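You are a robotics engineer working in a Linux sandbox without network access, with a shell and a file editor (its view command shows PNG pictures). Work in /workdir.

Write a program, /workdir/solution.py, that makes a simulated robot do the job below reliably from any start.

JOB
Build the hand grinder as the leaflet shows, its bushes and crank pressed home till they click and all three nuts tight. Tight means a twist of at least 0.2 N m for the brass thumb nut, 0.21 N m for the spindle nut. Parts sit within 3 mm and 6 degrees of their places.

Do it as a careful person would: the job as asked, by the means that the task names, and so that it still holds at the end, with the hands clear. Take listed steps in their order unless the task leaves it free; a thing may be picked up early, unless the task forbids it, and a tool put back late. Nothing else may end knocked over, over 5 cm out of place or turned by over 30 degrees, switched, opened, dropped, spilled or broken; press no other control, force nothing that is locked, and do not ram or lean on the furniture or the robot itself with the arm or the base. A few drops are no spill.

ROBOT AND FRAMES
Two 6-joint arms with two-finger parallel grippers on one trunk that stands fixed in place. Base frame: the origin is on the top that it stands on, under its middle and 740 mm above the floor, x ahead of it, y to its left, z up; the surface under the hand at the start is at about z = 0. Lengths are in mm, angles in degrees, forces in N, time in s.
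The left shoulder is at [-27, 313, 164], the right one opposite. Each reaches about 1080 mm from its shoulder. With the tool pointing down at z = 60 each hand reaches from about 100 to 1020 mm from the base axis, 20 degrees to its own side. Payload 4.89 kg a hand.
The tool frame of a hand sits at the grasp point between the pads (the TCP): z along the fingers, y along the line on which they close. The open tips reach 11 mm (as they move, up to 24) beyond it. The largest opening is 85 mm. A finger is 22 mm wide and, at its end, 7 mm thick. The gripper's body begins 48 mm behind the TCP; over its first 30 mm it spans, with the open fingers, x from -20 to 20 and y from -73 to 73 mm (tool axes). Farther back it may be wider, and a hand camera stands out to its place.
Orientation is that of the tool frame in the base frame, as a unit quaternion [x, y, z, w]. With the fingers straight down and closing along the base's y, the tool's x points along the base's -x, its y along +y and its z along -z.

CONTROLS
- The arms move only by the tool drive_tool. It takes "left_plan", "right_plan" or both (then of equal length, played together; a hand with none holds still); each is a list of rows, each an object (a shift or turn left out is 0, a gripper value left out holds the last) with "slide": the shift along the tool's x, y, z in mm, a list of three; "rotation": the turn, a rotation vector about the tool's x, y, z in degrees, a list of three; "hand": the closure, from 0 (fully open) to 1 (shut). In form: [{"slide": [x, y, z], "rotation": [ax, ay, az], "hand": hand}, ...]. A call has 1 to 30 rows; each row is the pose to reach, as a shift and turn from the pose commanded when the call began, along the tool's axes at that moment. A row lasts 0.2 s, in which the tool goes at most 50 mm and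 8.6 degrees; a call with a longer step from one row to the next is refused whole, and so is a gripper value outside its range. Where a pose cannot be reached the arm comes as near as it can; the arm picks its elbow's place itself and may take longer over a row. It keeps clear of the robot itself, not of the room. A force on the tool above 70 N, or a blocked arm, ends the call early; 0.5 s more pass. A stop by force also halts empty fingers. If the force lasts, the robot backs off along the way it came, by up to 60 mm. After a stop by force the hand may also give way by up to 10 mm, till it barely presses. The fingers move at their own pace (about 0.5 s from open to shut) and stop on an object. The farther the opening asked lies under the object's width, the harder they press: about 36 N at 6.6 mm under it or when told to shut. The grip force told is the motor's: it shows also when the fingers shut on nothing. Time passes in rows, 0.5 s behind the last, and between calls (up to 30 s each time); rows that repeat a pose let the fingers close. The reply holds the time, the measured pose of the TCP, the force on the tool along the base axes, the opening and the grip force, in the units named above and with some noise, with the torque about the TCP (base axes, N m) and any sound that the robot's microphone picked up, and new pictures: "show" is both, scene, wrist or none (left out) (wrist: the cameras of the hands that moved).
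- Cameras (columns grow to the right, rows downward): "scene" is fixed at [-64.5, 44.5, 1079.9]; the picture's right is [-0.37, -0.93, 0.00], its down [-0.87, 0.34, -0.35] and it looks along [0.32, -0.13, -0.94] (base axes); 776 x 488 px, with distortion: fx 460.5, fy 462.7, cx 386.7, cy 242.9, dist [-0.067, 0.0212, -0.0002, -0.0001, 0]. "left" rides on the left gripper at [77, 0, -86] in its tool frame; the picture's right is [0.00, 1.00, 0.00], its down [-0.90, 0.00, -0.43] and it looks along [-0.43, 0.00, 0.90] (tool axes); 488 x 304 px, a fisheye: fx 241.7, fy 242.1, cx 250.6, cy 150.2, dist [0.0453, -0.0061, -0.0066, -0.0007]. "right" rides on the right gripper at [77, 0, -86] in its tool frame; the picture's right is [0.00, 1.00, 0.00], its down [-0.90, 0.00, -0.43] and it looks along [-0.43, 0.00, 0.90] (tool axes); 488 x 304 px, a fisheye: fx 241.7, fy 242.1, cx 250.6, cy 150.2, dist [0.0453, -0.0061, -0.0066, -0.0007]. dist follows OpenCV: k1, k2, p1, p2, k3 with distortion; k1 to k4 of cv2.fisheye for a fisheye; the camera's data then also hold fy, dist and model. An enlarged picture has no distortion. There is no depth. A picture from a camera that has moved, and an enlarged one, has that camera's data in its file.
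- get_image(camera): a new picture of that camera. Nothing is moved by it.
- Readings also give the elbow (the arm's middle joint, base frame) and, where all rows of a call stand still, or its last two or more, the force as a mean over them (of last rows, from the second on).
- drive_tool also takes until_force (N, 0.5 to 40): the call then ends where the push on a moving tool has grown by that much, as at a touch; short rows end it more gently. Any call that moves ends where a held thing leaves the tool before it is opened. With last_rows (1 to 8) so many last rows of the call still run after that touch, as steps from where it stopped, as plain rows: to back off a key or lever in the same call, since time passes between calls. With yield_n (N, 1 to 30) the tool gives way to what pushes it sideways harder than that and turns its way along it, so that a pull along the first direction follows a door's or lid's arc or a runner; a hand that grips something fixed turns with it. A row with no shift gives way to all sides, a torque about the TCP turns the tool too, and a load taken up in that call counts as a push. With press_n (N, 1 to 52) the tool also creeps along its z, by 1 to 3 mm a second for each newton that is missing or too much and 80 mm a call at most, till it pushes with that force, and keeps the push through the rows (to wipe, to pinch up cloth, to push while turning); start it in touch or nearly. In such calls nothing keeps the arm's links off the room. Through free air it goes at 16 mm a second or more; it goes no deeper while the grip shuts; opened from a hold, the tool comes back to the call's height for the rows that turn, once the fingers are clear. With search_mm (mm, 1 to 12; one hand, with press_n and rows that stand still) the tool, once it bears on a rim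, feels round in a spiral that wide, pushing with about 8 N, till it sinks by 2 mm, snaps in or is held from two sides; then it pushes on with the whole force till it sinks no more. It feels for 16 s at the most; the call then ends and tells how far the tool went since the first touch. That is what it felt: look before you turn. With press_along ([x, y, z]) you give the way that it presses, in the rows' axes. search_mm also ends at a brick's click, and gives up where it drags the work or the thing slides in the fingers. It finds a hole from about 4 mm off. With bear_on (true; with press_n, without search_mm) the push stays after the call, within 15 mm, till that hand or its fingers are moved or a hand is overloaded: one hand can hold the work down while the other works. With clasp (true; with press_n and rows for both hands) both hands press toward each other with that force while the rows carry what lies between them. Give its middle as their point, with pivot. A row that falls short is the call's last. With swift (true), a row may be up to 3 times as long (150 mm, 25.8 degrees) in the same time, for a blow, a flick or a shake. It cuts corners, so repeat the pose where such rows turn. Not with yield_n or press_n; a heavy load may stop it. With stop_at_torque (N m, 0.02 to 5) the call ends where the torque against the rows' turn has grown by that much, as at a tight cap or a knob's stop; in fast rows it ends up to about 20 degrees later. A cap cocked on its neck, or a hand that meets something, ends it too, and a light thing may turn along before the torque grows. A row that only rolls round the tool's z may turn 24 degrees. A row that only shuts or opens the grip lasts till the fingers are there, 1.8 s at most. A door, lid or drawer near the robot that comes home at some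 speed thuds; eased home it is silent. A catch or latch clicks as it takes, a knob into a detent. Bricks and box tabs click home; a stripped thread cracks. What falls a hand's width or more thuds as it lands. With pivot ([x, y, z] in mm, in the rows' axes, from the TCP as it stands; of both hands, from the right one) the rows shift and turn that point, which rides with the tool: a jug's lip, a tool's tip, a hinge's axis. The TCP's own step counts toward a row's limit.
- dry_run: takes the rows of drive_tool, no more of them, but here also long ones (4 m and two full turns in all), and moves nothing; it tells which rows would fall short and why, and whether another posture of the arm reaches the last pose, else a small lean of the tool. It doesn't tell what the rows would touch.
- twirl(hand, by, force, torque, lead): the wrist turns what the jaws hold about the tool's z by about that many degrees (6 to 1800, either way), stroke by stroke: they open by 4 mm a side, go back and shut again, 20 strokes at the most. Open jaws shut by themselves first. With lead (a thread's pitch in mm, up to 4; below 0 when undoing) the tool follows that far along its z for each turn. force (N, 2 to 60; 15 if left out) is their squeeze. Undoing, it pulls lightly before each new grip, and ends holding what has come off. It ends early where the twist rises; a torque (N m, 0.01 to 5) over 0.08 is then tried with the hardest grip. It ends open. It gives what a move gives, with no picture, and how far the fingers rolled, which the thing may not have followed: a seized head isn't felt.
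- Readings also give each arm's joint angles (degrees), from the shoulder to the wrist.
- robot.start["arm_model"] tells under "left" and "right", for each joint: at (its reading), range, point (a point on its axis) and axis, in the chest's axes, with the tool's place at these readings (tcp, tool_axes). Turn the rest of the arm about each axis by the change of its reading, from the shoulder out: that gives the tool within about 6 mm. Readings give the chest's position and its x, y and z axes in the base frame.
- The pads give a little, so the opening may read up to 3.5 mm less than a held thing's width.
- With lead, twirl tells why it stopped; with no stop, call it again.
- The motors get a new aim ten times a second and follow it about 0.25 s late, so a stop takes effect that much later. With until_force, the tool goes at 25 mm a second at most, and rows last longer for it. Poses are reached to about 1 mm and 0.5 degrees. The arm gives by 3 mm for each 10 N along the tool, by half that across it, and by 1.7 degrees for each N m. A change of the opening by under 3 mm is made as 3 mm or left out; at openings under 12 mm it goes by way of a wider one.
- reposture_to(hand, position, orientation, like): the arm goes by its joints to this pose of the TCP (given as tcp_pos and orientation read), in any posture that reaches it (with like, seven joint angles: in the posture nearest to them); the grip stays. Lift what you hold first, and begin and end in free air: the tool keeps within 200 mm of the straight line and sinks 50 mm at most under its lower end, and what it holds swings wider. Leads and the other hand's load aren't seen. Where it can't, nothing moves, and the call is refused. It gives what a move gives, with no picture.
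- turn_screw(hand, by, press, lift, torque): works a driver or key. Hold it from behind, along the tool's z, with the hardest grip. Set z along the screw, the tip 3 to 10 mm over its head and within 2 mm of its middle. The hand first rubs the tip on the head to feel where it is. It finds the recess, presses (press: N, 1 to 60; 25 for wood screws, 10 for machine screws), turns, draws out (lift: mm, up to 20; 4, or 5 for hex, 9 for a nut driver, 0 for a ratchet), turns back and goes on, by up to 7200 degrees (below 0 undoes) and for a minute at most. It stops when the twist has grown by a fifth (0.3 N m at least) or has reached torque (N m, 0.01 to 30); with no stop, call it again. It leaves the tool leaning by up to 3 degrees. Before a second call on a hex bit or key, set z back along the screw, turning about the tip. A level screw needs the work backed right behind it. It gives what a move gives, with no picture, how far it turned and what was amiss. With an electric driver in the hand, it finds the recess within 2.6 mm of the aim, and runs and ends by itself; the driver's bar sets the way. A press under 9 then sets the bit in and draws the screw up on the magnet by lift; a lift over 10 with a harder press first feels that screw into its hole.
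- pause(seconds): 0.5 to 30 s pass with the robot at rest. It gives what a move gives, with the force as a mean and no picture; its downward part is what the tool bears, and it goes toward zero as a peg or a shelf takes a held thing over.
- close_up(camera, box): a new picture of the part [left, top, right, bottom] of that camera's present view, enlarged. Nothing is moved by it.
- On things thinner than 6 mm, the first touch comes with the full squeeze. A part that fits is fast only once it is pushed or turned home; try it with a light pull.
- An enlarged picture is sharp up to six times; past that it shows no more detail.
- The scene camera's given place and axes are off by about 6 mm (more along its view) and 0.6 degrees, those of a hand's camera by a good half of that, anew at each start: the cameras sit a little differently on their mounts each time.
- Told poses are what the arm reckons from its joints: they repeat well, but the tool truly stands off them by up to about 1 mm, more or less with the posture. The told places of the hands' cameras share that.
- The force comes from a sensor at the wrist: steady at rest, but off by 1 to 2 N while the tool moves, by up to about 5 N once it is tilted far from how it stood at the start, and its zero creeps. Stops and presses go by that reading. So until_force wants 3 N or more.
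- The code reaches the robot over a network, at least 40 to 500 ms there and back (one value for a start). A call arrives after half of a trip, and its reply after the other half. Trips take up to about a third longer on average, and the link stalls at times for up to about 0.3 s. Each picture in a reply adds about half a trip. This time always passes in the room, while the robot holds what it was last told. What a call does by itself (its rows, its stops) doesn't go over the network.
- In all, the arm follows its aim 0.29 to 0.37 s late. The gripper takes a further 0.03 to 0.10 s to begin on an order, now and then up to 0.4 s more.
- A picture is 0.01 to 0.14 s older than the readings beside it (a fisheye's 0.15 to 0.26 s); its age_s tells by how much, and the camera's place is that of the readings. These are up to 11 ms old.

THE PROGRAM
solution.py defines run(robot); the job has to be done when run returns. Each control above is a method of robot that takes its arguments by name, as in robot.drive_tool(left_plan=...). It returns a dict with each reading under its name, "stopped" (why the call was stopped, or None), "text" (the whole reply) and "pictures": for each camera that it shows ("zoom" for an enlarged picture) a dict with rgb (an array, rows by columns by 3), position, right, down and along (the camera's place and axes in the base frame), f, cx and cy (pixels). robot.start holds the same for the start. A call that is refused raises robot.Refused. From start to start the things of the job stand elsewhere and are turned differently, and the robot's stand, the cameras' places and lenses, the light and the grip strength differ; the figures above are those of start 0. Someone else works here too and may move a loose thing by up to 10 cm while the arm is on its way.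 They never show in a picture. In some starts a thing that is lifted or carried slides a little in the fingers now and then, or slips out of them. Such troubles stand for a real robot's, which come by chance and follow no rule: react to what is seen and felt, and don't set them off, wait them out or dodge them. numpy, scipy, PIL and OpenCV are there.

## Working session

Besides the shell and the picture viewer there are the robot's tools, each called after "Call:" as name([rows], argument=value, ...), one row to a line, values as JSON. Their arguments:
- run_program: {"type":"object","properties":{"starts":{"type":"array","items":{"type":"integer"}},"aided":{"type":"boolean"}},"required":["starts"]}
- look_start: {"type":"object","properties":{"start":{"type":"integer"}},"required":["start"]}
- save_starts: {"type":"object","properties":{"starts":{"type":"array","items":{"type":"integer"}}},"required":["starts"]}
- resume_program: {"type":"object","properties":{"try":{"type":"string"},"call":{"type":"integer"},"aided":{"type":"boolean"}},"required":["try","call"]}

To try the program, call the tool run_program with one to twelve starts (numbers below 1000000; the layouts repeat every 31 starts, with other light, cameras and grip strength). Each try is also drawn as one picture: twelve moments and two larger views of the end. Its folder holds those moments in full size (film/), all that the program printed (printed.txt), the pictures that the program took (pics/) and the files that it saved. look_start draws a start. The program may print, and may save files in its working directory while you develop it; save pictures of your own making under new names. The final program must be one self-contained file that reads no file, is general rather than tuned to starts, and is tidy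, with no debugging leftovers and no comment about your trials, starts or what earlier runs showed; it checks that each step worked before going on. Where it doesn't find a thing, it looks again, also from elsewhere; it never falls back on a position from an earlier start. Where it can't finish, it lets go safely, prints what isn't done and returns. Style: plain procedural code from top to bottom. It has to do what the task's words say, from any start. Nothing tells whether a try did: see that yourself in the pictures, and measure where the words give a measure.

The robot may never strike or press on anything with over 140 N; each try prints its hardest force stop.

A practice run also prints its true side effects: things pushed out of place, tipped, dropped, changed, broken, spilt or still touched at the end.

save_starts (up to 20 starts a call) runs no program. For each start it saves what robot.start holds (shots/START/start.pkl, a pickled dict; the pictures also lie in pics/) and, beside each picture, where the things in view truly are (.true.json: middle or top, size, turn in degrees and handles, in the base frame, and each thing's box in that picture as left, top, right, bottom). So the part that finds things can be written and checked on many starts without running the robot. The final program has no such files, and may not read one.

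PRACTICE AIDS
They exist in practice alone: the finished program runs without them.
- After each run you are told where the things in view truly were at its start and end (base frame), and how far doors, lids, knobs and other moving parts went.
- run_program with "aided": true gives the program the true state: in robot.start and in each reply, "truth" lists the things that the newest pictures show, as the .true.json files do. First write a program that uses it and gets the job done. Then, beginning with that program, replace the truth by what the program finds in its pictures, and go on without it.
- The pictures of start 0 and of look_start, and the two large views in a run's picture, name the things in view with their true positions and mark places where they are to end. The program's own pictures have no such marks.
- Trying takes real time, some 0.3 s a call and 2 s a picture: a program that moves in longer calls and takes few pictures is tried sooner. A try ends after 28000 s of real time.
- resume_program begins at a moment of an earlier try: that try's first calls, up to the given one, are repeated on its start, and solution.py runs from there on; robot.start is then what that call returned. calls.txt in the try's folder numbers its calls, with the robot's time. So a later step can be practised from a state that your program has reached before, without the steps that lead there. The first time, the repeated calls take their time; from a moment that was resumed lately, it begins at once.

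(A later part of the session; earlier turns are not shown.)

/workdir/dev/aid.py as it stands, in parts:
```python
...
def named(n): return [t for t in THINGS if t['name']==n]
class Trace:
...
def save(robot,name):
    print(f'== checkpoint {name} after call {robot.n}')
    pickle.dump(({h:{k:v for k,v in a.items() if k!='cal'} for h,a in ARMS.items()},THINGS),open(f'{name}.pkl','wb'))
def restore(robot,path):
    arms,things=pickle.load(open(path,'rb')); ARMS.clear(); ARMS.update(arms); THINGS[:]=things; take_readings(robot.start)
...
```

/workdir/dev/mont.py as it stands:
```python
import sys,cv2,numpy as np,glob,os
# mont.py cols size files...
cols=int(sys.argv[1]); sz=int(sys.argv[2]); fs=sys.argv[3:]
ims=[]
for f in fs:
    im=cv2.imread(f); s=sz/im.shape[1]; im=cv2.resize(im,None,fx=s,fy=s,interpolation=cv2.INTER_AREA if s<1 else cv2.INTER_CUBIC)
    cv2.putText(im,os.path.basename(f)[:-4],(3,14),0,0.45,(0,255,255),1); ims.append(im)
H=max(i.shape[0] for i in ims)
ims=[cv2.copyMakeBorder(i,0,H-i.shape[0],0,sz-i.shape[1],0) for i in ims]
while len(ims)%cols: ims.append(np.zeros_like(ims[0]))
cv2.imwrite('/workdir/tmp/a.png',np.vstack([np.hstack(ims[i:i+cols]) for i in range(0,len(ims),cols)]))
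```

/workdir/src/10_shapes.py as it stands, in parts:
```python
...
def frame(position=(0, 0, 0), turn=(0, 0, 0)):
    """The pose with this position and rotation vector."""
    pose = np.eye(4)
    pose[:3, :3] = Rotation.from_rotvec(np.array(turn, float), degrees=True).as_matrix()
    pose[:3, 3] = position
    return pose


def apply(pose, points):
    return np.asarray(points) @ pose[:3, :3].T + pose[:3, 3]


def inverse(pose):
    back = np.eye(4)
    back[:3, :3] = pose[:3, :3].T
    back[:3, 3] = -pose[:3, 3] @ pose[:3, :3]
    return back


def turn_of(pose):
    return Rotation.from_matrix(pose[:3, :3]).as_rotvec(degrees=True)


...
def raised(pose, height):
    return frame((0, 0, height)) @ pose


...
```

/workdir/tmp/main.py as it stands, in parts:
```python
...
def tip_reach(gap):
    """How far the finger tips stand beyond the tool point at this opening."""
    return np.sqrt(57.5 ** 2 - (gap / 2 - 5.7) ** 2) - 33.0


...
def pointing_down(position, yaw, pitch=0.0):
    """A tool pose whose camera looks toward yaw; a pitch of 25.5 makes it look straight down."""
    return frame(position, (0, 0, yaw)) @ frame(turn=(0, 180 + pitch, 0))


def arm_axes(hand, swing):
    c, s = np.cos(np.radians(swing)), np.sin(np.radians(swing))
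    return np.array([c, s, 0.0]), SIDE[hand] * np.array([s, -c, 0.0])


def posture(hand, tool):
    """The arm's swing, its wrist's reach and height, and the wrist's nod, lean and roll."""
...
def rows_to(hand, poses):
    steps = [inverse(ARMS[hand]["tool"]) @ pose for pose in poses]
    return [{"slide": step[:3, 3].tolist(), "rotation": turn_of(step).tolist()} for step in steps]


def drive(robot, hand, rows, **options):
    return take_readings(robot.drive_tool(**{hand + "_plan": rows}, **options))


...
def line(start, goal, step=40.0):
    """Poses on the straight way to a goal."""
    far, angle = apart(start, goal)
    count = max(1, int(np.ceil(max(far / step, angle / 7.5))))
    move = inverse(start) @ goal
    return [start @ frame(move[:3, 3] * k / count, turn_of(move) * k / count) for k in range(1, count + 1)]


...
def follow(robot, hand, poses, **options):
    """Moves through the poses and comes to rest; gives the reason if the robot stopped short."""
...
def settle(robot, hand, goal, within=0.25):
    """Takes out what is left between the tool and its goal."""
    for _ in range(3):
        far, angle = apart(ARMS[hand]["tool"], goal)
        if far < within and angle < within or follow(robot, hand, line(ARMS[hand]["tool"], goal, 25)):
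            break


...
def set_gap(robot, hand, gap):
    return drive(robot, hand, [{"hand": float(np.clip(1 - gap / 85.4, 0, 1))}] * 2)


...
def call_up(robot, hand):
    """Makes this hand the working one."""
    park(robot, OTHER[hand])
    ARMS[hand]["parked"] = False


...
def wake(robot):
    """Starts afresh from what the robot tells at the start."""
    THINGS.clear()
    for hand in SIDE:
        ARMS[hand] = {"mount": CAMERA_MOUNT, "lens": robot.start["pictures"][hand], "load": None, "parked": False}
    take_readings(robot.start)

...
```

```bash
cd /workdir; head -30 runs/012_start3/printed.txt | cut -c1-420; ls runs/012_start3; python3 dev/mont.py 3 488 runs/012_start3/[0-9]*.png
```

```text
pick bush inf
bush from [547. 224.   0.] tilt 0.00 yaw -51.00 to [548.07 224.35   0.19] tilt 0.00 yaw -51.00 support 0.7337613925751632
  #62 drive_tool {'until_force': 6} t=66.2 p=[548.4, 225.4, 39.9] F=[0.3, 0.0, 0.3] T=[-0.01, 0.06, 0.0] gap=39.3 g=0.1 None []
gap 22.8 29.1 [-0.6  0.4  2.9] off [-0.931 -0.199 -0.796]
gripped [ 1.    0.34 39.81] [ 1.01  0.16 39.88] 0.6491368234940136
place cost 31.89322381866395
bed [278.62 -28.28   0.07] tilt 0.14 yaw 69.32 -> [279.33 -28.57   0.8 ] tilt 0.14 yaw 69.56 0.8071120584862594
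held [ 1.01  0.16 39.88] [-0.06  0.09 40.87] [-0.2  -0.85  0.  ] 0.7506938675769955
  #77 drive_tool {'until_force': 5} t=84.2 p=[263.7, -73.1, 68.8] F=[-0.4, 0.7, 0.5] T=[-0.01, 0.0, 0.01] gap=22.8 g=29.5 stopped in row 4 (left hand): the force on the tool changed by as much as was asked; the commanded pose now lies on the row's line, as far along as the tool got ["stopped in row 4 (left hand): the force on the tool changed by as much as was asked; the commanded pose now lies on the row's line, as 
off [ 0.17 -0.5  13.2 ]
  #78 drive_tool {'press_n': 10} t=86.0 p=[263.9, -72.9, 61.2] F=[0.6, 0.1, 1.0] T=[-0.05, 0.1, 0.01] gap=22.8 g=28.7 None []
off [ 0.37 -0.3   5.6 ]
  #79 drive_tool {'press_n': 20} t=87.9 p=[264.0, -73.5, 54.2] F=[-2.2, 4.5, 17.9] T=[0.05, 0.19, 0.01] gap=22.8 g=29.7 None []
off [ 0.47 -0.9  -1.4 ]
  #80 drive_tool {'press_n': 30} t=89.7 p=[264.0, -73.5, 54.1] F=[-3.8, 7.6, 30.0] T=[0.15, 0.31, 0.01] gap=22.8 g=29.7 None []
off [ 0.47 -0.9  -1.5 ]
  #81 drive_tool {'press_n': 40} t=91.6 p=[264.0, -73.5, 54.1] F=[-5.0, 9.5, 37.8] T=[0.2, 0.37, 0.01] gap=22.8 g=30.0 None []
off [ 0.47 -0.9  -1.5 ]
t: 91.6
left_tcp_pos: [264.0, -73.5, 54.1]
left_orientation: [0.54, 0.841, 0.0, 0.0]
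left_wrist_force: [-5.0, 9.5, 37.8]
left_mean force: [-5.19, 9.65, 37.94]
left_ft_torque: [0.2, 0.37, 0.01]
left_finger_gap: 22.8
left_grip_force: 30.0
left_joint angles: [53.0, 18.4, 0.0, 115.4, 133.8, 90.0, -12.4]
left_elbow: [135.0, 309.1, 566.8]
right_tcp_pos: [345.7, -358.1, 348.1]
right_orientation: [0.131, 0.991, 0.001, 0.0]
58_0.png
58_1.png
67_g.png
72_b.png
73_h.png
calls.txt
film
film.png
pics
printed.txt
solution.py
```

View /workdir/tmp/a.png

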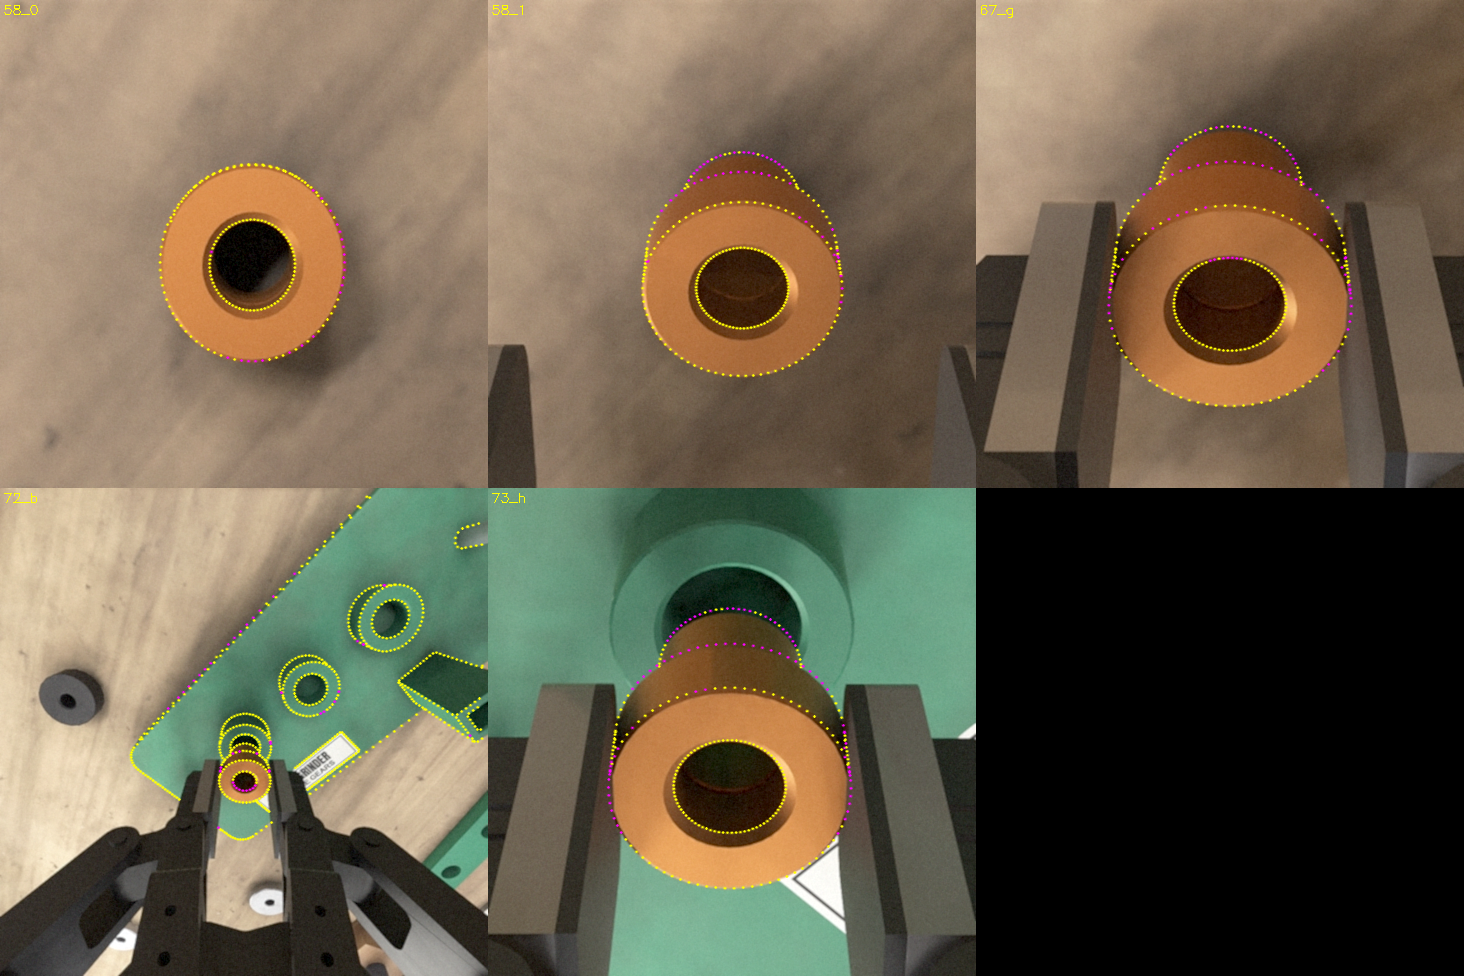

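```bash
cd /workdir; cat runs/012_start3/calls.txt | tail -42 | cut -c1-200; cp solution.py dev/exp1.py; python3 - <<'E'
s=open('/workdir/dev/exp1.py').read()
s=s[:s.index('def run(robot):')]
open('/workdir/dev/exp1.py','w').write(s)
E
cat > solution.py <<'E'
import sys; sys.path.insert(0,'/workdir/dev')
from exp1 import *
def run(robot):
    robot=Trace(robot,2); restore(robot,'/workdir/runs/011_start3/cal.pkl'); robot.n=47
    named('leaflet')[0]['pose']=frame((680,44,0))
    hand='left'; arm=ARMS[hand]
    for k,(part,x) in enumerate(zip(named('bush'),(-46,0,46))):
        if k==1: call_up(robot,'right'); hand='right'; arm=ARMS[hand]; robot.verbose=1
        pick(robot,hand,part)
        goal,seat=hover(robot,hand,frame((x,0,15)),24)
        settle(robot,hand,raised(goal,18))
        if k==0:
            for z in range(16,0,-1):
                r=drive(robot,hand,rows_to(hand,[raised(goal,z)]*2)); print('off',off(hand,goal))
        else:
            r=drive(robot,hand,rows_to(hand,line(arm['tool'],raised(goal,1),2)),until_force=10); print('off',off(hand,goal))
        set_gap(robot,hand,arm['gap']+10); arm['load']=None; build(part,seat); print('off',off(hand,goal))
        bed=named('bed')[0]
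        top=arm['tool'].copy(); top[:3,3]=apply(bed['pose'],(x,0,37+tip_reach(0)))
        follow(robot,hand,line(arm['tool'],raised(top,15))); set_gap(robot,hand,0); settle(robot,hand,raised(top,6))
        for f in (5,10,15,20,25,30,40,50) if k==0 else (40,):
            r=drive(robot,hand,[{}]*8,press_n=f); print('off',off(hand,top))
            if 'click' in r['text']: print(r['text']); break
        follow(robot,hand,line(arm['tool'],raised(arm['tool'],40)))
    save(robot,'bushes')
E
```

```text
45 44.0 s dry_run
46 46.5 s drive_tool
47 46.5 s close_up
48 46.6 s dry_run
49 49.9 s drive_tool
50 51.0 s drive_tool
51 52.2 s drive_tool
52 52.4 s dry_run
53 56.1 s drive_tool
54 57.2 s drive_tool
55 57.2 s close_up
56 57.4 s dry_run
57 61.2 s drive_tool
58 61.3 s close_up
59 62.4 s drive_tool
60 63.5 s drive_tool
61 64.6 s drive_tool
62 66.2 s drive_tool
63 67.3 s drive_tool
64 68.3 s drive_tool
65 69.4 s drive_tool
66 71.0 s drive_tool
67 71.1 s close_up
68 72.4 s drive_tool
69 72.6 s dry_run
70 77.3 s drive_tool
71 79.3 s drive_tool
72 79.4 s close_up
73 79.5 s close_up
74 80.6 s drive_tool
75 81.7 s drive_tool
76 82.7 s drive_tool
77 84.2 s drive_tool
78 86.0 s drive_tool
79 87.9 s drive_tool
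80 89.7 s drive_tool
81 91.6 s drive_tool
82 93.9 s drive_tool
83 95.0 s drive_tool
84 96.2 s drive_tool
85 96.4 s dry_run
86 96.5 s dry_run
```

Call:
resume_program(try="011_start3", call=47, aided=true)

```text
start 3: the program crashed; ended at 132 s after 66 calls; force stops 0; side effects: none; picture: runs/013_start3/film.png
truly, at the start (base frame, mm): grinder bed middle [287.0, -31.0, 49.0], turned 70.0 degrees; drive gear middle [353.0, 362.0, 46.0], turned 75.0 degrees; double gear middle [90.0, 204.0, 34.0], turned 27.0 degrees; pinion spindle middle [208.0, 165.0, 56.0], turned 167.0 degrees; spacer pillar middle [465.0, -233.0, 50.0], turned -93.0 degrees; spacer pillar middle [462.0, -288.0, 50.0], turned -93.0 degrees; bridge bar middle [456.0, -70.0, 5.0], turned -86.0 degrees; steel flange middle [348.0, -210.0, 4.0], turned 46.0 degrees; small grindstone middle [340.0, -385.0, 8.0], turned -3.0 degrees; steel flange middle [247.0, -313.0, 4.0], turned 72.0 degrees; tool rest middle [420.0, -518.0, 42.0], turned -168.0 degrees; bronze bush middle [547.0, 224.0, 11.0], turned -51.0 degrees; bronze bush middle [187.0, 294.0, 11.0], turned 169.0 degrees; bronze bush middle [134.0, 46.0, 11.0], turned 98.0 degrees; brass thumb nut middle [92.0, -31.0, 7.0], turned -119.0 degrees; brass thumb nut middle [275.0, -238.0, 7.0], turned 67.0 degrees
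truly, at the end (base frame, mm): grinder bed middle [287.0, -31.0, 49.0], turned 70.0 degrees; drive gear middle [353.0, 362.0, 46.0], turned 75.0 degrees; double gear middle [90.0, 204.0, 34.0], turned 27.0 degrees; pinion spindle middle [208.0, 165.0, 56.0], turned 167.0 degrees; spacer pillar middle [465.0, -233.0, 50.0], turned -93.0 degrees; spacer pillar middle [462.0, -288.0, 50.0], turned -93.0 degrees; bridge bar middle [456.0, -70.0, 5.0], turned -86.0 degrees; steel flange middle [348.0, -210.0, 4.0], turned 46.0 degrees; small grindstone middle [340.0, -385.0, 8.0], turned -3.0 degrees; steel flange middle [247.0, -313.0, 4.0], turned 72.0 degrees; tool rest middle [420.0, -518.0, 42.0], turned -168.0 degrees; bronze bush middle [263.0, -71.0, 27.0], turned -73.0 degrees; bronze bush middle [187.0, 294.0, 11.0], turned 169.0 degrees; bronze bush middle [134.0, 46.0, 11.0], turned 98.0 degrees; brass thumb nut middle [92.0, -31.0, 7.0], turned -119.0 degrees; brass thumb nut middle [275.0, -238.0, 7.0], turned 67.0 degrees
{} t=106.7 p=[263.5, -71.2, 67.3] F=[0.3, -0.7, 0.3] T=[0.09, 0.04, 0.01] gap=0.0 g=29.6 None []
  #99 drive_tool {} t=107.8 p=[263.1, -71.9, 68.0] F=[-0.1, -0.4, 0.0] T=[0.07, 0.0, 0.01] gap=0.0 g=30.0 None []
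  #100 drive_tool {'press_n': 5} t=110.0 p=[262.8, -72.1, 63.3] F=[0.4, 0.0, 5.0] T=[0.0, 0.0, 0.0] gap=0.0 g=27.2 None []
off [-0.3  -0.8   1.54]
  #101 drive_tool {'press_n': 10} t=112.3 p=[263.0, -72.5, 63.2] F=[-1.0, 1.8, 10.0] T=[0.01, 0.09, 0.0] gap=0.0 g=26.8 None []
off [-0.1  -1.2   1.44]
  #102 drive_tool {'press_n': 15} t=114.5 p=[263.0, -72.5, 63.1] F=[-0.6, 1.9, 14.6] T=[0.07, 0.1, 0.0] gap=0.0 g=27.4 None []
off [-0.1  -1.2   1.34]
  #103 drive_tool {'press_n': 20} t=116.8 p=[262.9, -72.6, 63.1] F=[-1.4, 3.2, 19.9] T=[0.07, 0.1, 0.01] gap=0.0 g=27.0 None []
off [-0.2  -1.3   1.34]
  #104 drive_tool {'press_n': 25} t=119.1 p=[262.7, -72.2, 62.0] F=[-3.8, 5.9, 23.7] T=[0.18, 0.19, 0.01] gap=0.0 g=26.8 None ['heard: snap']
off [-0.4  -0.9   0.24]
  #105 drive_tool {'press_n': 30} t=121.3 p=[262.7, -72.2, 62.0] F=[-5.4, 7.8, 31.6] T=[0.24, 0.17, 0.0] gap=0.0 g=27.0 None []
off [-0.4  -0.9   0.24]
  #106 drive_tool {'press_n': 40} t=123.6 p=[262.8, -72.2, 62.0] F=[-8.9, 8.2, 41.3] T=[0.24, 0.25, 0.04] gap=0.0 g=27.1 None []
off [-0.3  -0.9   0.24]
  #107 drive_tool {'press_n': 50} t=125.8 p=[262.8, -72.2, 62.0] F=[-10.3, 10.7, 51.7] T=[0.28, 0.32, 0.03] gap=0.0 g=26.8 None []
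off [-0.3  -0.9   0.24]
  #108 drive_tool {} t=126.9 p=[262.5, -71.8, 82.3] F=[0.1, 0.1, -0.7] T=[0.0, 0.03, 0.0] gap=0.0 g=30.0 None []
  #110 drive_tool {} t=130.7 p=[346.1, 357.5, 348.0] F=[0.9, 0.0, 0.4] T=[0.03, 0.12, 0.0] gap=0.0 g=29.9 None []
pick bush inf
no view
no view
Traceback (most recent call last):
  File "solution.py", line 9, in run
    pick(robot,hand,part)
    ~~~~^^^^^^^^^^^^^^^^^
  File "/workdir/dev/exp1.py", line 21, in pick
    p0=part['pose']; s=measure(views,part,8,(4,4,2,.01,.01,4 if name in GRIP_YAWS else .01))
                       ~~~~~~~^^^^^^^^^^^^^^^^^^^^^^^^^^^^^^^^^^^^^^^^^^^^^^^^^^^^^^^^^^^^^^
  File "/workdir/tmp/main.py", line 731, in measure
    thing["pose"] = slide_to_edges(views[0], shape, thing["pose"], np.eye(3)[:2], reach, others)
                                   ~~~~~^^^
IndexError: list index out of range
```

```bash
cd /workdir; cat runs/013_start3/printed.txt | cut -c1-260 | grep -v '^left\|^right\|^chest'
```

```text
  #49 drive_tool {} t=49.9 p=[345.9, -356.7, 349.1] F=[0.2, 0.7, -0.3] T=[-0.11, 0.03, 0.0] gap=85.2 g=0.1 None []
  #50 drive_tool {} t=51.0 p=[345.9, -358.5, 347.9] F=[-0.2, 0.4, 0.2] T=[-0.07, -0.02, 0.01] gap=85.2 g=0.2 None []
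pick bush inf
  #51 drive_tool {} t=52.4 p=[276.3, 222.4, 347.7] F=[0.4, -0.3, -0.1] T=[0.05, 0.04, -0.01] gap=39.3 g=0.1 None []
  #53 drive_tool {} t=56.3 p=[588.3, 174.8, 96.4] F=[0.7, 0.0, 0.5] T=[0.0, 0.1, 0.02] gap=39.3 g=0.0 None []
  #54 drive_tool {} t=57.4 p=[588.4, 173.7, 96.3] F=[0.5, 0.6, -0.2] T=[-0.07, 0.08, 0.0] gap=39.3 g=0.1 None []
  #57 drive_tool {} t=61.4 p=[545.8, 223.8, 70.6] F=[0.4, 0.3, 0.5] T=[-0.03, 0.06, 0.0] gap=39.3 g=0.0 None []
  #58 drive_tool {} t=62.5 p=[547.4, 223.6, 72.0] F=[0.5, 0.3, 0.3] T=[-0.05, 0.08, 0.0] gap=39.3 g=0.1 None []
bush from [547. 224.   0.] tilt 0.00 yaw -51.00 to [547.78 224.37   0.56] tilt 0.00 yaw -51.00 support 0.6155016245524754
  #60 drive_tool {} t=63.6 p=[547.9, 224.7, 54.5] F=[0.0, -0.1, 0.6] T=[0.0, 0.01, 0.02] gap=39.3 g=0.1 None []
  #61 drive_tool {} t=64.7 p=[547.8, 224.6, 54.5] F=[0.5, 0.2, 0.4] T=[-0.04, 0.07, 0.01] gap=39.3 g=0.1 None []
  #62 drive_tool {} t=65.8 p=[547.7, 224.8, 55.6] F=[0.2, 0.1, 0.4] T=[0.0, 0.05, 0.01] gap=39.3 g=0.0 None []
  #63 drive_tool {'until_force': 6} t=67.4 p=[547.8, 223.6, 39.0] F=[0.4, 0.2, 0.3] T=[-0.04, 0.05, 0.0] gap=39.3 g=0.1 None []
  #64 drive_tool {} t=68.5 p=[548.3, 224.3, 40.1] F=[-0.1, 0.0, 0.3] T=[-0.02, 0.0, 0.02] gap=39.3 g=0.1 None []
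  #65 drive_tool {} t=69.5 p=[547.3, 224.3, 39.1] F=[0.6, 0.2, -0.2] T=[-0.03, 0.08, 0.01] gap=39.3 g=0.0 None []
  #66 drive_tool {} t=70.6 p=[547.7, 225.2, 40.0] F=[0.7, -0.5, 0.1] T=[0.08, 0.1, 0.0] gap=39.3 g=0.0 None []
  #67 drive_tool {} t=72.3 p=[547.7, 225.2, 40.0] F=[0.5, -0.5, 0.2] T=[0.05, 0.07, 0.0] gap=22.8 g=28.9 None []
gap 22.8 28.9 [ 0.5 -0.5  0.2] off [ 0.7    0.458 -0.426]
gripped [-0.67 -0.38 39.44] [-0.62 -0.27 39.45] 0.43803033424413
  #69 drive_tool {} t=73.6 p=[547.5, 225.0, 69.9] F=[0.2, -0.2, -1.3] T=[0.03, 0.04, -0.02] gap=22.8 g=29.2 None []
place cost 33.664783619689864
  #71 drive_tool {} t=78.5 p=[262.9, -72.3, 149.4] F=[0.4, 0.0, -0.1] T=[0.0, 0.06, 0.01] gap=22.8 g=28.6 None []
  #72 drive_tool {} t=79.8 p=[262.4, -70.3, 77.9] F=[0.1, 0.0, 0.0] T=[-0.01, 0.04, 0.02] gap=22.8 g=28.3 None []
bed [278.62 -28.28   0.07] tilt 0.14 yaw 69.32 -> [279.38 -28.16   0.63] tilt 0.14 yaw 69.44 0.8068885618440962
held [-0.62 -0.27 39.45] [-1.09  0.05 40.21] [ 0.56 -0.38  0.  ] 0.4802559884916238
  #75 drive_tool {} t=81.1 p=[263.6, -70.4, 73.6] F=[0.4, 0.2, 0.4] T=[-0.03, 0.07, 0.02] gap=22.8 g=28.3 None []
  #76 drive_tool {} t=82.1 p=[263.0, -71.2, 72.4] F=[0.5, 0.7, 0.3] T=[-0.11, 0.08, 0.01] gap=22.8 g=28.3 None []
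  #77 drive_tool {} t=83.2 p=[263.4, -70.4, 73.3] F=[0.6, -0.2, -0.3] T=[0.03, 0.08, 0.0] gap=22.8 g=27.7 None []
  #78 drive_tool {} t=84.2 p=[263.4, -70.2, 71.1] F=[-0.5, 0.2, 0.0] T=[-0.04, -0.06, 0.0] gap=22.8 g=28.8 None []
off [ 0.25  0.36 16.1 ]
  #79 drive_tool {} t=85.3 p=[262.8, -71.1, 70.1] F=[0.2, 0.7, -0.3] T=[-0.1, 0.04, 0.0] gap=22.8 g=28.7 None []
off [-0.35 -0.54 15.1 ]
  #80 drive_tool {} t=86.4 p=[263.4, -70.5, 69.0] F=[-0.5, -0.1, 0.5] T=[-0.11, 0.05, 0.02] gap=22.8 g=28.3 None []
off [ 0.25  0.06 14.  ]
  #81 drive_tool {} t=87.4 p=[262.6, -70.2, 67.3] F=[-0.2, -0.8, 0.0] T=[-0.02, 0.09, 0.01] gap=22.8 g=28.2 None []
off [-0.55  0.36 12.3 ]
  #82 drive_tool {} t=88.5 p=[262.6, -70.4, 67.2] F=[0.2, -0.6, 0.7] T=[-0.07, 0.01, 0.0] gap=22.8 g=27.9 None []
off [-0.55  0.16 12.2 ]
  #83 drive_tool {} t=89.5 p=[263.2, -70.4, 66.4] F=[-3.0, 0.3, 0.8] T=[-0.07, 0.18, 0.01] gap=22.8 g=29.0 None []
off [ 0.05  0.16 11.4 ]
  #84 drive_tool {} t=90.6 p=[263.1, -71.0, 65.4] F=[-4.1, 0.8, 1.4] T=[-0.03, 0.23, 0.0] gap=22.8 g=28.3 None []
off [-0.05 -0.44 10.4 ]
  #85 drive_tool {} t=91.7 p=[262.9, -70.8, 64.4] F=[-3.2, -1.5, 1.9] T=[-0.05, 0.19, -0.01] gap=22.8 g=28.8 None []
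off [-0.25 -0.24  9.4 ]
  #86 drive_tool {} t=92.7 p=[263.1, -70.6, 62.7] F=[-2.1, -1.8, 1.3] T=[0.08, 0.17, -0.01] gap=22.8 g=28.3 None []
off [-0.05 -0.04  7.7 ]
  #87 drive_tool {} t=93.8 p=[263.3, -70.7, 62.3] F=[-2.8, -1.8, 1.4] T=[0.01, 0.08, 0.0] gap=22.8 g=28.7 None []
off [ 0.15 -0.14  7.3 ]
  #88 drive_tool {} t=94.8 p=[263.4, -70.8, 60.9] F=[-3.0, -0.8, 2.3] T=[-0.1, 0.15, 0.01] gap=22.8 g=28.1 None []
off [ 0.25 -0.24  5.9 ]
  #89 drive_tool {} t=95.9 p=[263.5, -70.7, 60.4] F=[-3.3, -0.8, 2.4] T=[-0.1, 0.11, 0.0] gap=22.8 g=28.5 None []
off [ 0.35 -0.14  5.4 ]
  #90 drive_tool {} t=97.0 p=[262.8, -70.4, 59.3] F=[-2.2, -3.1, 2.0] T=[-0.1, 0.15, -0.01] gap=22.8 g=28.3 None []
off [-0.35  0.16  4.3 ]
  #91 drive_tool {} t=98.0 p=[263.2, -70.6, 57.8] F=[-3.1, -1.3, 2.6] T=[-0.04, 0.1, 0.0] gap=22.8 g=28.3 None []
off [ 0.05 -0.04  2.8 ]
  #92 drive_tool {} t=99.1 p=[263.2, -70.6, 57.7] F=[-3.6, -0.9, 5.0] T=[-0.03, 0.07, 0.0] gap=22.8 g=28.7 None []
off [ 0.05 -0.04  2.7 ]
  #93 drive_tool {} t=100.2 p=[263.3, -70.6, 57.6] F=[-4.1, 0.0, 7.7] T=[-0.04, 0.09, 0.0] gap=22.8 g=28.8 None []
off [ 0.15 -0.04  2.6 ]
  #94 drive_tool {} t=102.3 p=[263.2, -70.8, 57.8] F=[-0.1, 0.2, 0.4] T=[-0.03, -0.02, -0.02] gap=32.7 g=0.0 None []
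off [ 0.05 -0.24  2.8 ]
  #95 drive_tool {} t=103.3 p=[264.0, -69.7, 73.3] F=[0.4, -0.1, -0.2] T=[0.01, 0.06, -0.02] gap=32.7 g=0.0 None []
  #96 drive_tool {} t=104.6 p=[264.0, -69.8, 73.2] F=[0.1, -0.1, -0.2] T=[0.01, 0.03, -0.02] gap=0.0 g=30.0 None []
  #97 drive_tool {} t=105.7 p=[262.5, -71.5, 68.1] F=[0.1, 0.2, 0.4] T=[-0.02, 0.02, 0.01] gap=0.0 g=29.9 None []
  #98 drive_tool {} t=106.7 p=[263.5, -71.2, 67.3] F=[0.3, -0.7, 0.3] T=[0.09, 0.04, 0.01] gap=0.0 g=29.6 None []
  #99 drive_tool {} t=107.8 p=[263.1, -71.9, 68.0] F=[-0.1, -0.4, 0.0] T=[0.07, 0.0, 0.01] gap=0.0 g=30.0 None []
  #100 drive_tool {'press_n': 5} t=110.0 p=[262.8, -72.1, 63.3] F=[0.4, 0.0, 5.0] T=[0.0, 0.0, 0.0] gap=0.0 g=27.2 None []
off [-0.3  -0.8   1.54]
  #101 drive_tool {'press_n': 10} t=112.3 p=[263.0, -72.5, 63.2] F=[-1.0, 1.8, 10.0] T=[0.01, 0.09, 0.0] gap=0.0 g=26.8 None []
off [-0.1  -1.2   1.44]
  #102 drive_tool {'press_n': 15} t=114.5 p=[263.0, -72.5, 63.1] F=[-0.6, 1.9, 14.6] T=[0.07, 0.1, 0.0] gap=0.0 g=27.4 None []
off [-0.1  -1.2   1.34]
  #103 drive_tool {'press_n': 20} t=116.8 p=[262.9, -72.6, 63.1] F=[-1.4, 3.2, 19.9] T=[0.07, 0.1, 0.01] gap=0.0 g=27.0 None []
off [-0.2  -1.3   1.34]
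  #104 drive_tool {'press_n': 25} t=119.1 p=[262.7, -72.2, 62.0] F=[-3.8, 5.9, 23.7] T=[0.18, 0.19, 0.01] gap=0.0 g=26.8 None ['heard: snap']
off [-0.4  -0.9   0.24]
  #105 drive_tool {'press_n': 30} t=121.3 p=[262.7, -72.2, 62.0] F=[-5.4, 7.8, 31.6] T=[0.24, 0.17, 0.0] gap=0.0 g=27.0 None []
off [-0.4  -0.9   0.24]
  #106 drive_tool {'press_n': 40} t=123.6 p=[262.8, -72.2, 62.0] F=[-8.9, 8.2, 41.3] T=[0.24, 0.25, 0.04] gap=0.0 g=27.1 None []
off [-0.3  -0.9   0.24]
  #107 drive_tool {'press_n': 50} t=125.8 p=[262.8, -72.2, 62.0] F=[-10.3, 10.7, 51.7] T=[0.28, 0.32, 0.03] gap=0.0 g=26.8 None []
off [-0.3  -0.9   0.24]
  #108 drive_tool {} t=126.9 p=[262.5, -71.8, 82.3] F=[0.1, 0.1, -0.7] T=[0.0, 0.03, 0.0] gap=0.0 g=30.0 None []
  #110 drive_tool {} t=130.7 p=[346.1, 357.5, 348.0] F=[0.9, 0.0, 0.4] T=[0.03, 0.12, 0.0] gap=0.0 g=29.9 None []
pick bush inf
no view
no view
Traceback (most recent call last):
  File "solution.py", line 9, in run
    pick(robot,hand,part)
    ~~~~^^^^^^^^^^^^^^^^^
  File "/workdir/dev/exp1.py", line 21, in pick
    p0=part['pose']; s=measure(views,part,8,(4,4,2,.01,.01,4 if name in GRIP_YAWS else .01))
                       ~~~~~~~^^^^^^^^^^^^^^^^^^^^^^^^^^^^^^^^^^^^^^^^^^^^^^^^^^^^^^^^^^^^^^
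  File "/workdir/tmp/main.py", line 731, in measure
    thing["pose"] = slide_to_edges(views[0], shape, thing["pose"], np.eye(3)[:2], reach, others)
                                   ~~~~~^^^
IndexError: list index out of range
```

```bash
cd /workdir; cat > solution.py <<'E'
import sys; sys.path.insert(0,'/workdir/dev')
from exp1 import *
def run(robot):
    robot=Trace(robot,0); wake(robot)
    hand='left'; arm=ARMS[hand]; aim=arm['tool'].copy()
    def go(poses,tag='',**kw):
        nonlocal aim
        rows=[{'slide':(inverse(aim)@p)[:3,3].tolist(),'rotation':turn_of(inverse(aim)@p).tolist()} for p in poses]
        d=poses[-1][:3,3]-aim[:3,3]
        r=drive(robot,hand,rows,**kw); aim=poses[-1]
        ahead,aside=arm_axes(hand,posture(hand,aim)[0]); A=np.array([ahead,aside,UP])
        print(tag,'move',np.round(A@d,1),'err',np.round(A@(arm['tool'][:3,3]-aim[:3,3]),2),np.round(A@turn_of(arm['tool']@inverse(aim)),2),r[hand+'_joint angles'])
    T=pointing_down((330,150,200),-30)
    go(line(aim,T))
    ahead,aside=arm_axes(hand,posture(hand,aim)[0])
    for i in range(2): go([aim]*3,'hold')
    for ax,name in((UP,'up'),(ahead,'ahead'),(aside,'aside')):
        for d in (10,10,.5,.5,-.3,-.3,-.3,-.3,-.3,-.3,-.3,-.3,-10,-10): go([frame(ax*d)@aim]*2,name)
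    for i in range(8): go([raised(aim,-3)]*2,'down')
    for i in range(6): go(line(aim,raised(aim,-8),2),'slow',until_force=10)
    for d in (5,5,-.3,-.3,-.3,-.3,-5): go([aim@frame(turn=(0,0,d))]*2,'roll')
E
```

```text
(no output)
```

Call:
run_program(starts=[3], aided=true)

```text
start 3: the program ran to its end; ended at 74 s after 66 calls; force stops 0; side effects: none; picture: runs/014_start3/film.png
truly, at the start (base frame, mm): grinder bed middle [287.0, -31.0, 49.0], turned 70.0 degrees; drive gear middle [353.0, 362.0, 46.0], turned 75.0 degrees; double gear middle [90.0, 204.0, 34.0], turned 27.0 degrees; pinion spindle middle [208.0, 165.0, 56.0], turned 167.0 degrees; spacer pillar middle [465.0, -233.0, 50.0], turned -93.0 degrees; spacer pillar middle [462.0, -288.0, 50.0], turned -93.0 degrees; bridge bar middle [456.0, -70.0, 5.0], turned -86.0 degrees; steel flange middle [348.0, -210.0, 4.0], turned 46.0 degrees; small grindstone middle [340.0, -385.0, 8.0], turned -3.0 degrees; steel flange middle [247.0, -313.0, 4.0], turned 72.0 degrees; tool rest middle [420.0, -518.0, 42.0], turned -168.0 degrees; bronze bush middle [547.0, 224.0, 11.0], turned -51.0 degrees; bronze bush middle [187.0, 294.0, 11.0], turned 169.0 degrees; bronze bush middle [134.0, 46.0, 11.0], turned 98.0 degrees; brass thumb nut middle [92.0, -31.0, 7.0], turned -119.0 degrees; brass thumb nut middle [275.0, -238.0, 7.0], turned 67.0 degrees
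truly, at the end (base frame, mm): grinder bed middle [287.0, -31.0, 49.0], turned 70.0 degrees; drive gear middle [353.0, 362.0, 46.0], turned 75.0 degrees; double gear middle [90.0, 204.0, 34.0], turned 27.0 degrees; pinion spindle middle [208.0, 165.0, 56.0], turned 167.0 degrees; spacer pillar middle [465.0, -233.0, 50.0], turned -93.0 degrees; spacer pillar middle [462.0, -288.0, 50.0], turned -93.0 degrees; bridge bar middle [456.0, -70.0, 5.0], turned -86.0 degrees; steel flange middle [348.0, -210.0, 4.0], turned 46.0 degrees; small grindstone middle [340.0, -385.0, 8.0], turned -3.0 degrees; steel flange middle [247.0, -313.0, 4.0], turned 72.0 degrees; tool rest middle [420.0, -518.0, 42.0], turned -168.0 degrees; bronze bush middle [547.0, 224.0, 11.0], turned -51.0 degrees; bronze bush middle [187.0, 294.0, 11.0], turned 169.0 degrees; bronze bush middle [134.0, 46.0, 11.0], turned 98.0 degrees; brass thumb nut middle [92.0, -31.0, 7.0], turned -119.0 degrees; brass thumb nut middle [275.0, -238.0, 7.0], turned 67.0 degrees
0.07 -0.13] [25.7, -14.9, 0.0, 124.9, 110.0, 89.7, -4.4]
aside move [  0. -10.   0.] err [ 0.35  0.56 -0.1 ] [-0.24 -0.08 -0.13] [24.1, -15.4, 0.0, 125.2, 109.8, 89.7, -6.0]
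down move [ 0.  0. -3.] err [ 0.31  0.47 -0.1 ] [-0.24 -0.08 -0.13] [24.1, -15.2, 0.0, 125.6, 110.3, 89.7, -6.0]
down move [ 0.  0. -3.] err [0.18 0.42 0.9 ] [-0.24 -0.08 -0.13] [24.1, -15.1, 0.0, 125.8, 110.7, 89.7, -6.0]
down move [ 0.  0. -3.] err [0.36 0.33 0.7 ] [-0.24 -0.08 -0.13] [24.1, -14.9, 0.0, 126.2, 111.2, 89.7, -6.0]
down move [ 0.  0. -3.] err [0.04 0.59 0.8 ] [-0.24 -0.08 -0.13] [24.1, -14.7, 0.0, 126.5, 111.8, 89.7, -6.0]
down move [ 0.  0. -3.] err [0.18 0.42 0.6 ] [-0.24 -0.08 -0.13] [24.1, -14.5, 0.0, 126.9, 112.3, 89.7, -6.0]
down move [ 0.  0. -3.] err [0.14 0.32 0.6 ] [-0.24 -0.08 -0.13] [24.1, -14.3, 0.0, 127.2, 112.9, 89.7, -6.0]
down move [ 0.  0. -3.] err [0.35 0.56 0.5 ] [-0.24 -0.08 -0.13] [24.1, -14.1, 0.0, 127.6, 113.4, 89.7, -6.0]
down move [ 0.  0. -3.] err [0.31 0.47 0.5 ] [-0.24 -0.08 -0.13] [24.1, -13.9, 0.0, 127.9, 114.0, 89.7, -6.0]
slow move [ 0.  0. -8.] err [0.22 0.51 0.2 ] [-0.24 -0.08 -0.13] [24.1, -13.3, 0.0, 128.8, 115.4, 89.7, -6.0]
slow move [ 0.  0. -8.] err [-0.26  0.17 -0.1 ] [-0.24 -0.08 -0.13] [24.1, -12.8, 0.0, 129.8, 116.9, 89.7, -6.0]
slow move [ 0.  0. -8.] err [-0.12  0.22  0.7 ] [-0.24 -0.08 -0.13] [24.1, -12.2, 0.0, 130.5, 118.3, 89.7, -6.0]
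slow move [ 0.  0. -8.] err [-0.04  0.41  0.3 ] [-0.24 -0.08 -0.13] [24.1, -11.4, 0.0, 131.4, 119.9, 89.7, -6.0]
slow move [ 0.  0. -8.] err [-0.13  0.45  0.6 ] [-0.24 -0.08 -0.13] [24.1, -10.7, 0.0, 132.2, 121.4, 89.7, -6.0]
slow move [ 0.  0. -8.] err [-0.4   0.35  0.  ] [-0.24 -0.08 -0.13] [24.1, -9.9, 0.0, 133.0, 123.1, 89.7, -6.0]
roll move [0. 0. 0.] err [-0.49  0.39 -0.1 ] [-0.35 -0.07  0.2 ] [24.1, -9.9, 0.0, 133.0, 123.0, 89.8, -10.7]
roll move [0. 0. 0.] err [-0.49  0.39 -0.1 ] [-0.23  0.02  0.23] [24.1, -9.9, 0.0, 133.0, 123.0, 89.8, -15.6]
roll move [0. 0. 0.] err [-0.49  0.39 -0.1 ] [-0.23  0.02 -0.07] [24.1, -9.9, 0.0, 133.0, 123.0, 89.8, -15.6]
roll move [0. 0. 0.] err [-0.49  0.39 -0.2 ] [-0.24 -0.1   0.14] [24.1, -9.9, 0.0, 133.0, 123.0, 89.8, -15.1]
roll move [0. 0. 0.] err [-0.49  0.39 -0.2 ] [-0.24 -0.1  -0.16] [24.1, -9.9, 0.0, 133.0, 123.0, 89.8, -15.1]
roll move [0. 0. 0.] err [-0.49  0.39 -0.2 ] [-0.35 -0.09  0.01] [24.1, -9.9, 0.0, 133.0, 123.0, 89.8, -14.6]
roll move [0. 0. 0.] err [-0.62  0.34 -0.1 ] [-0.24 -0.08  0.08] [24.1, -9.9, 0.0, 133.0, 123.0, 89.8, -9.6]
```

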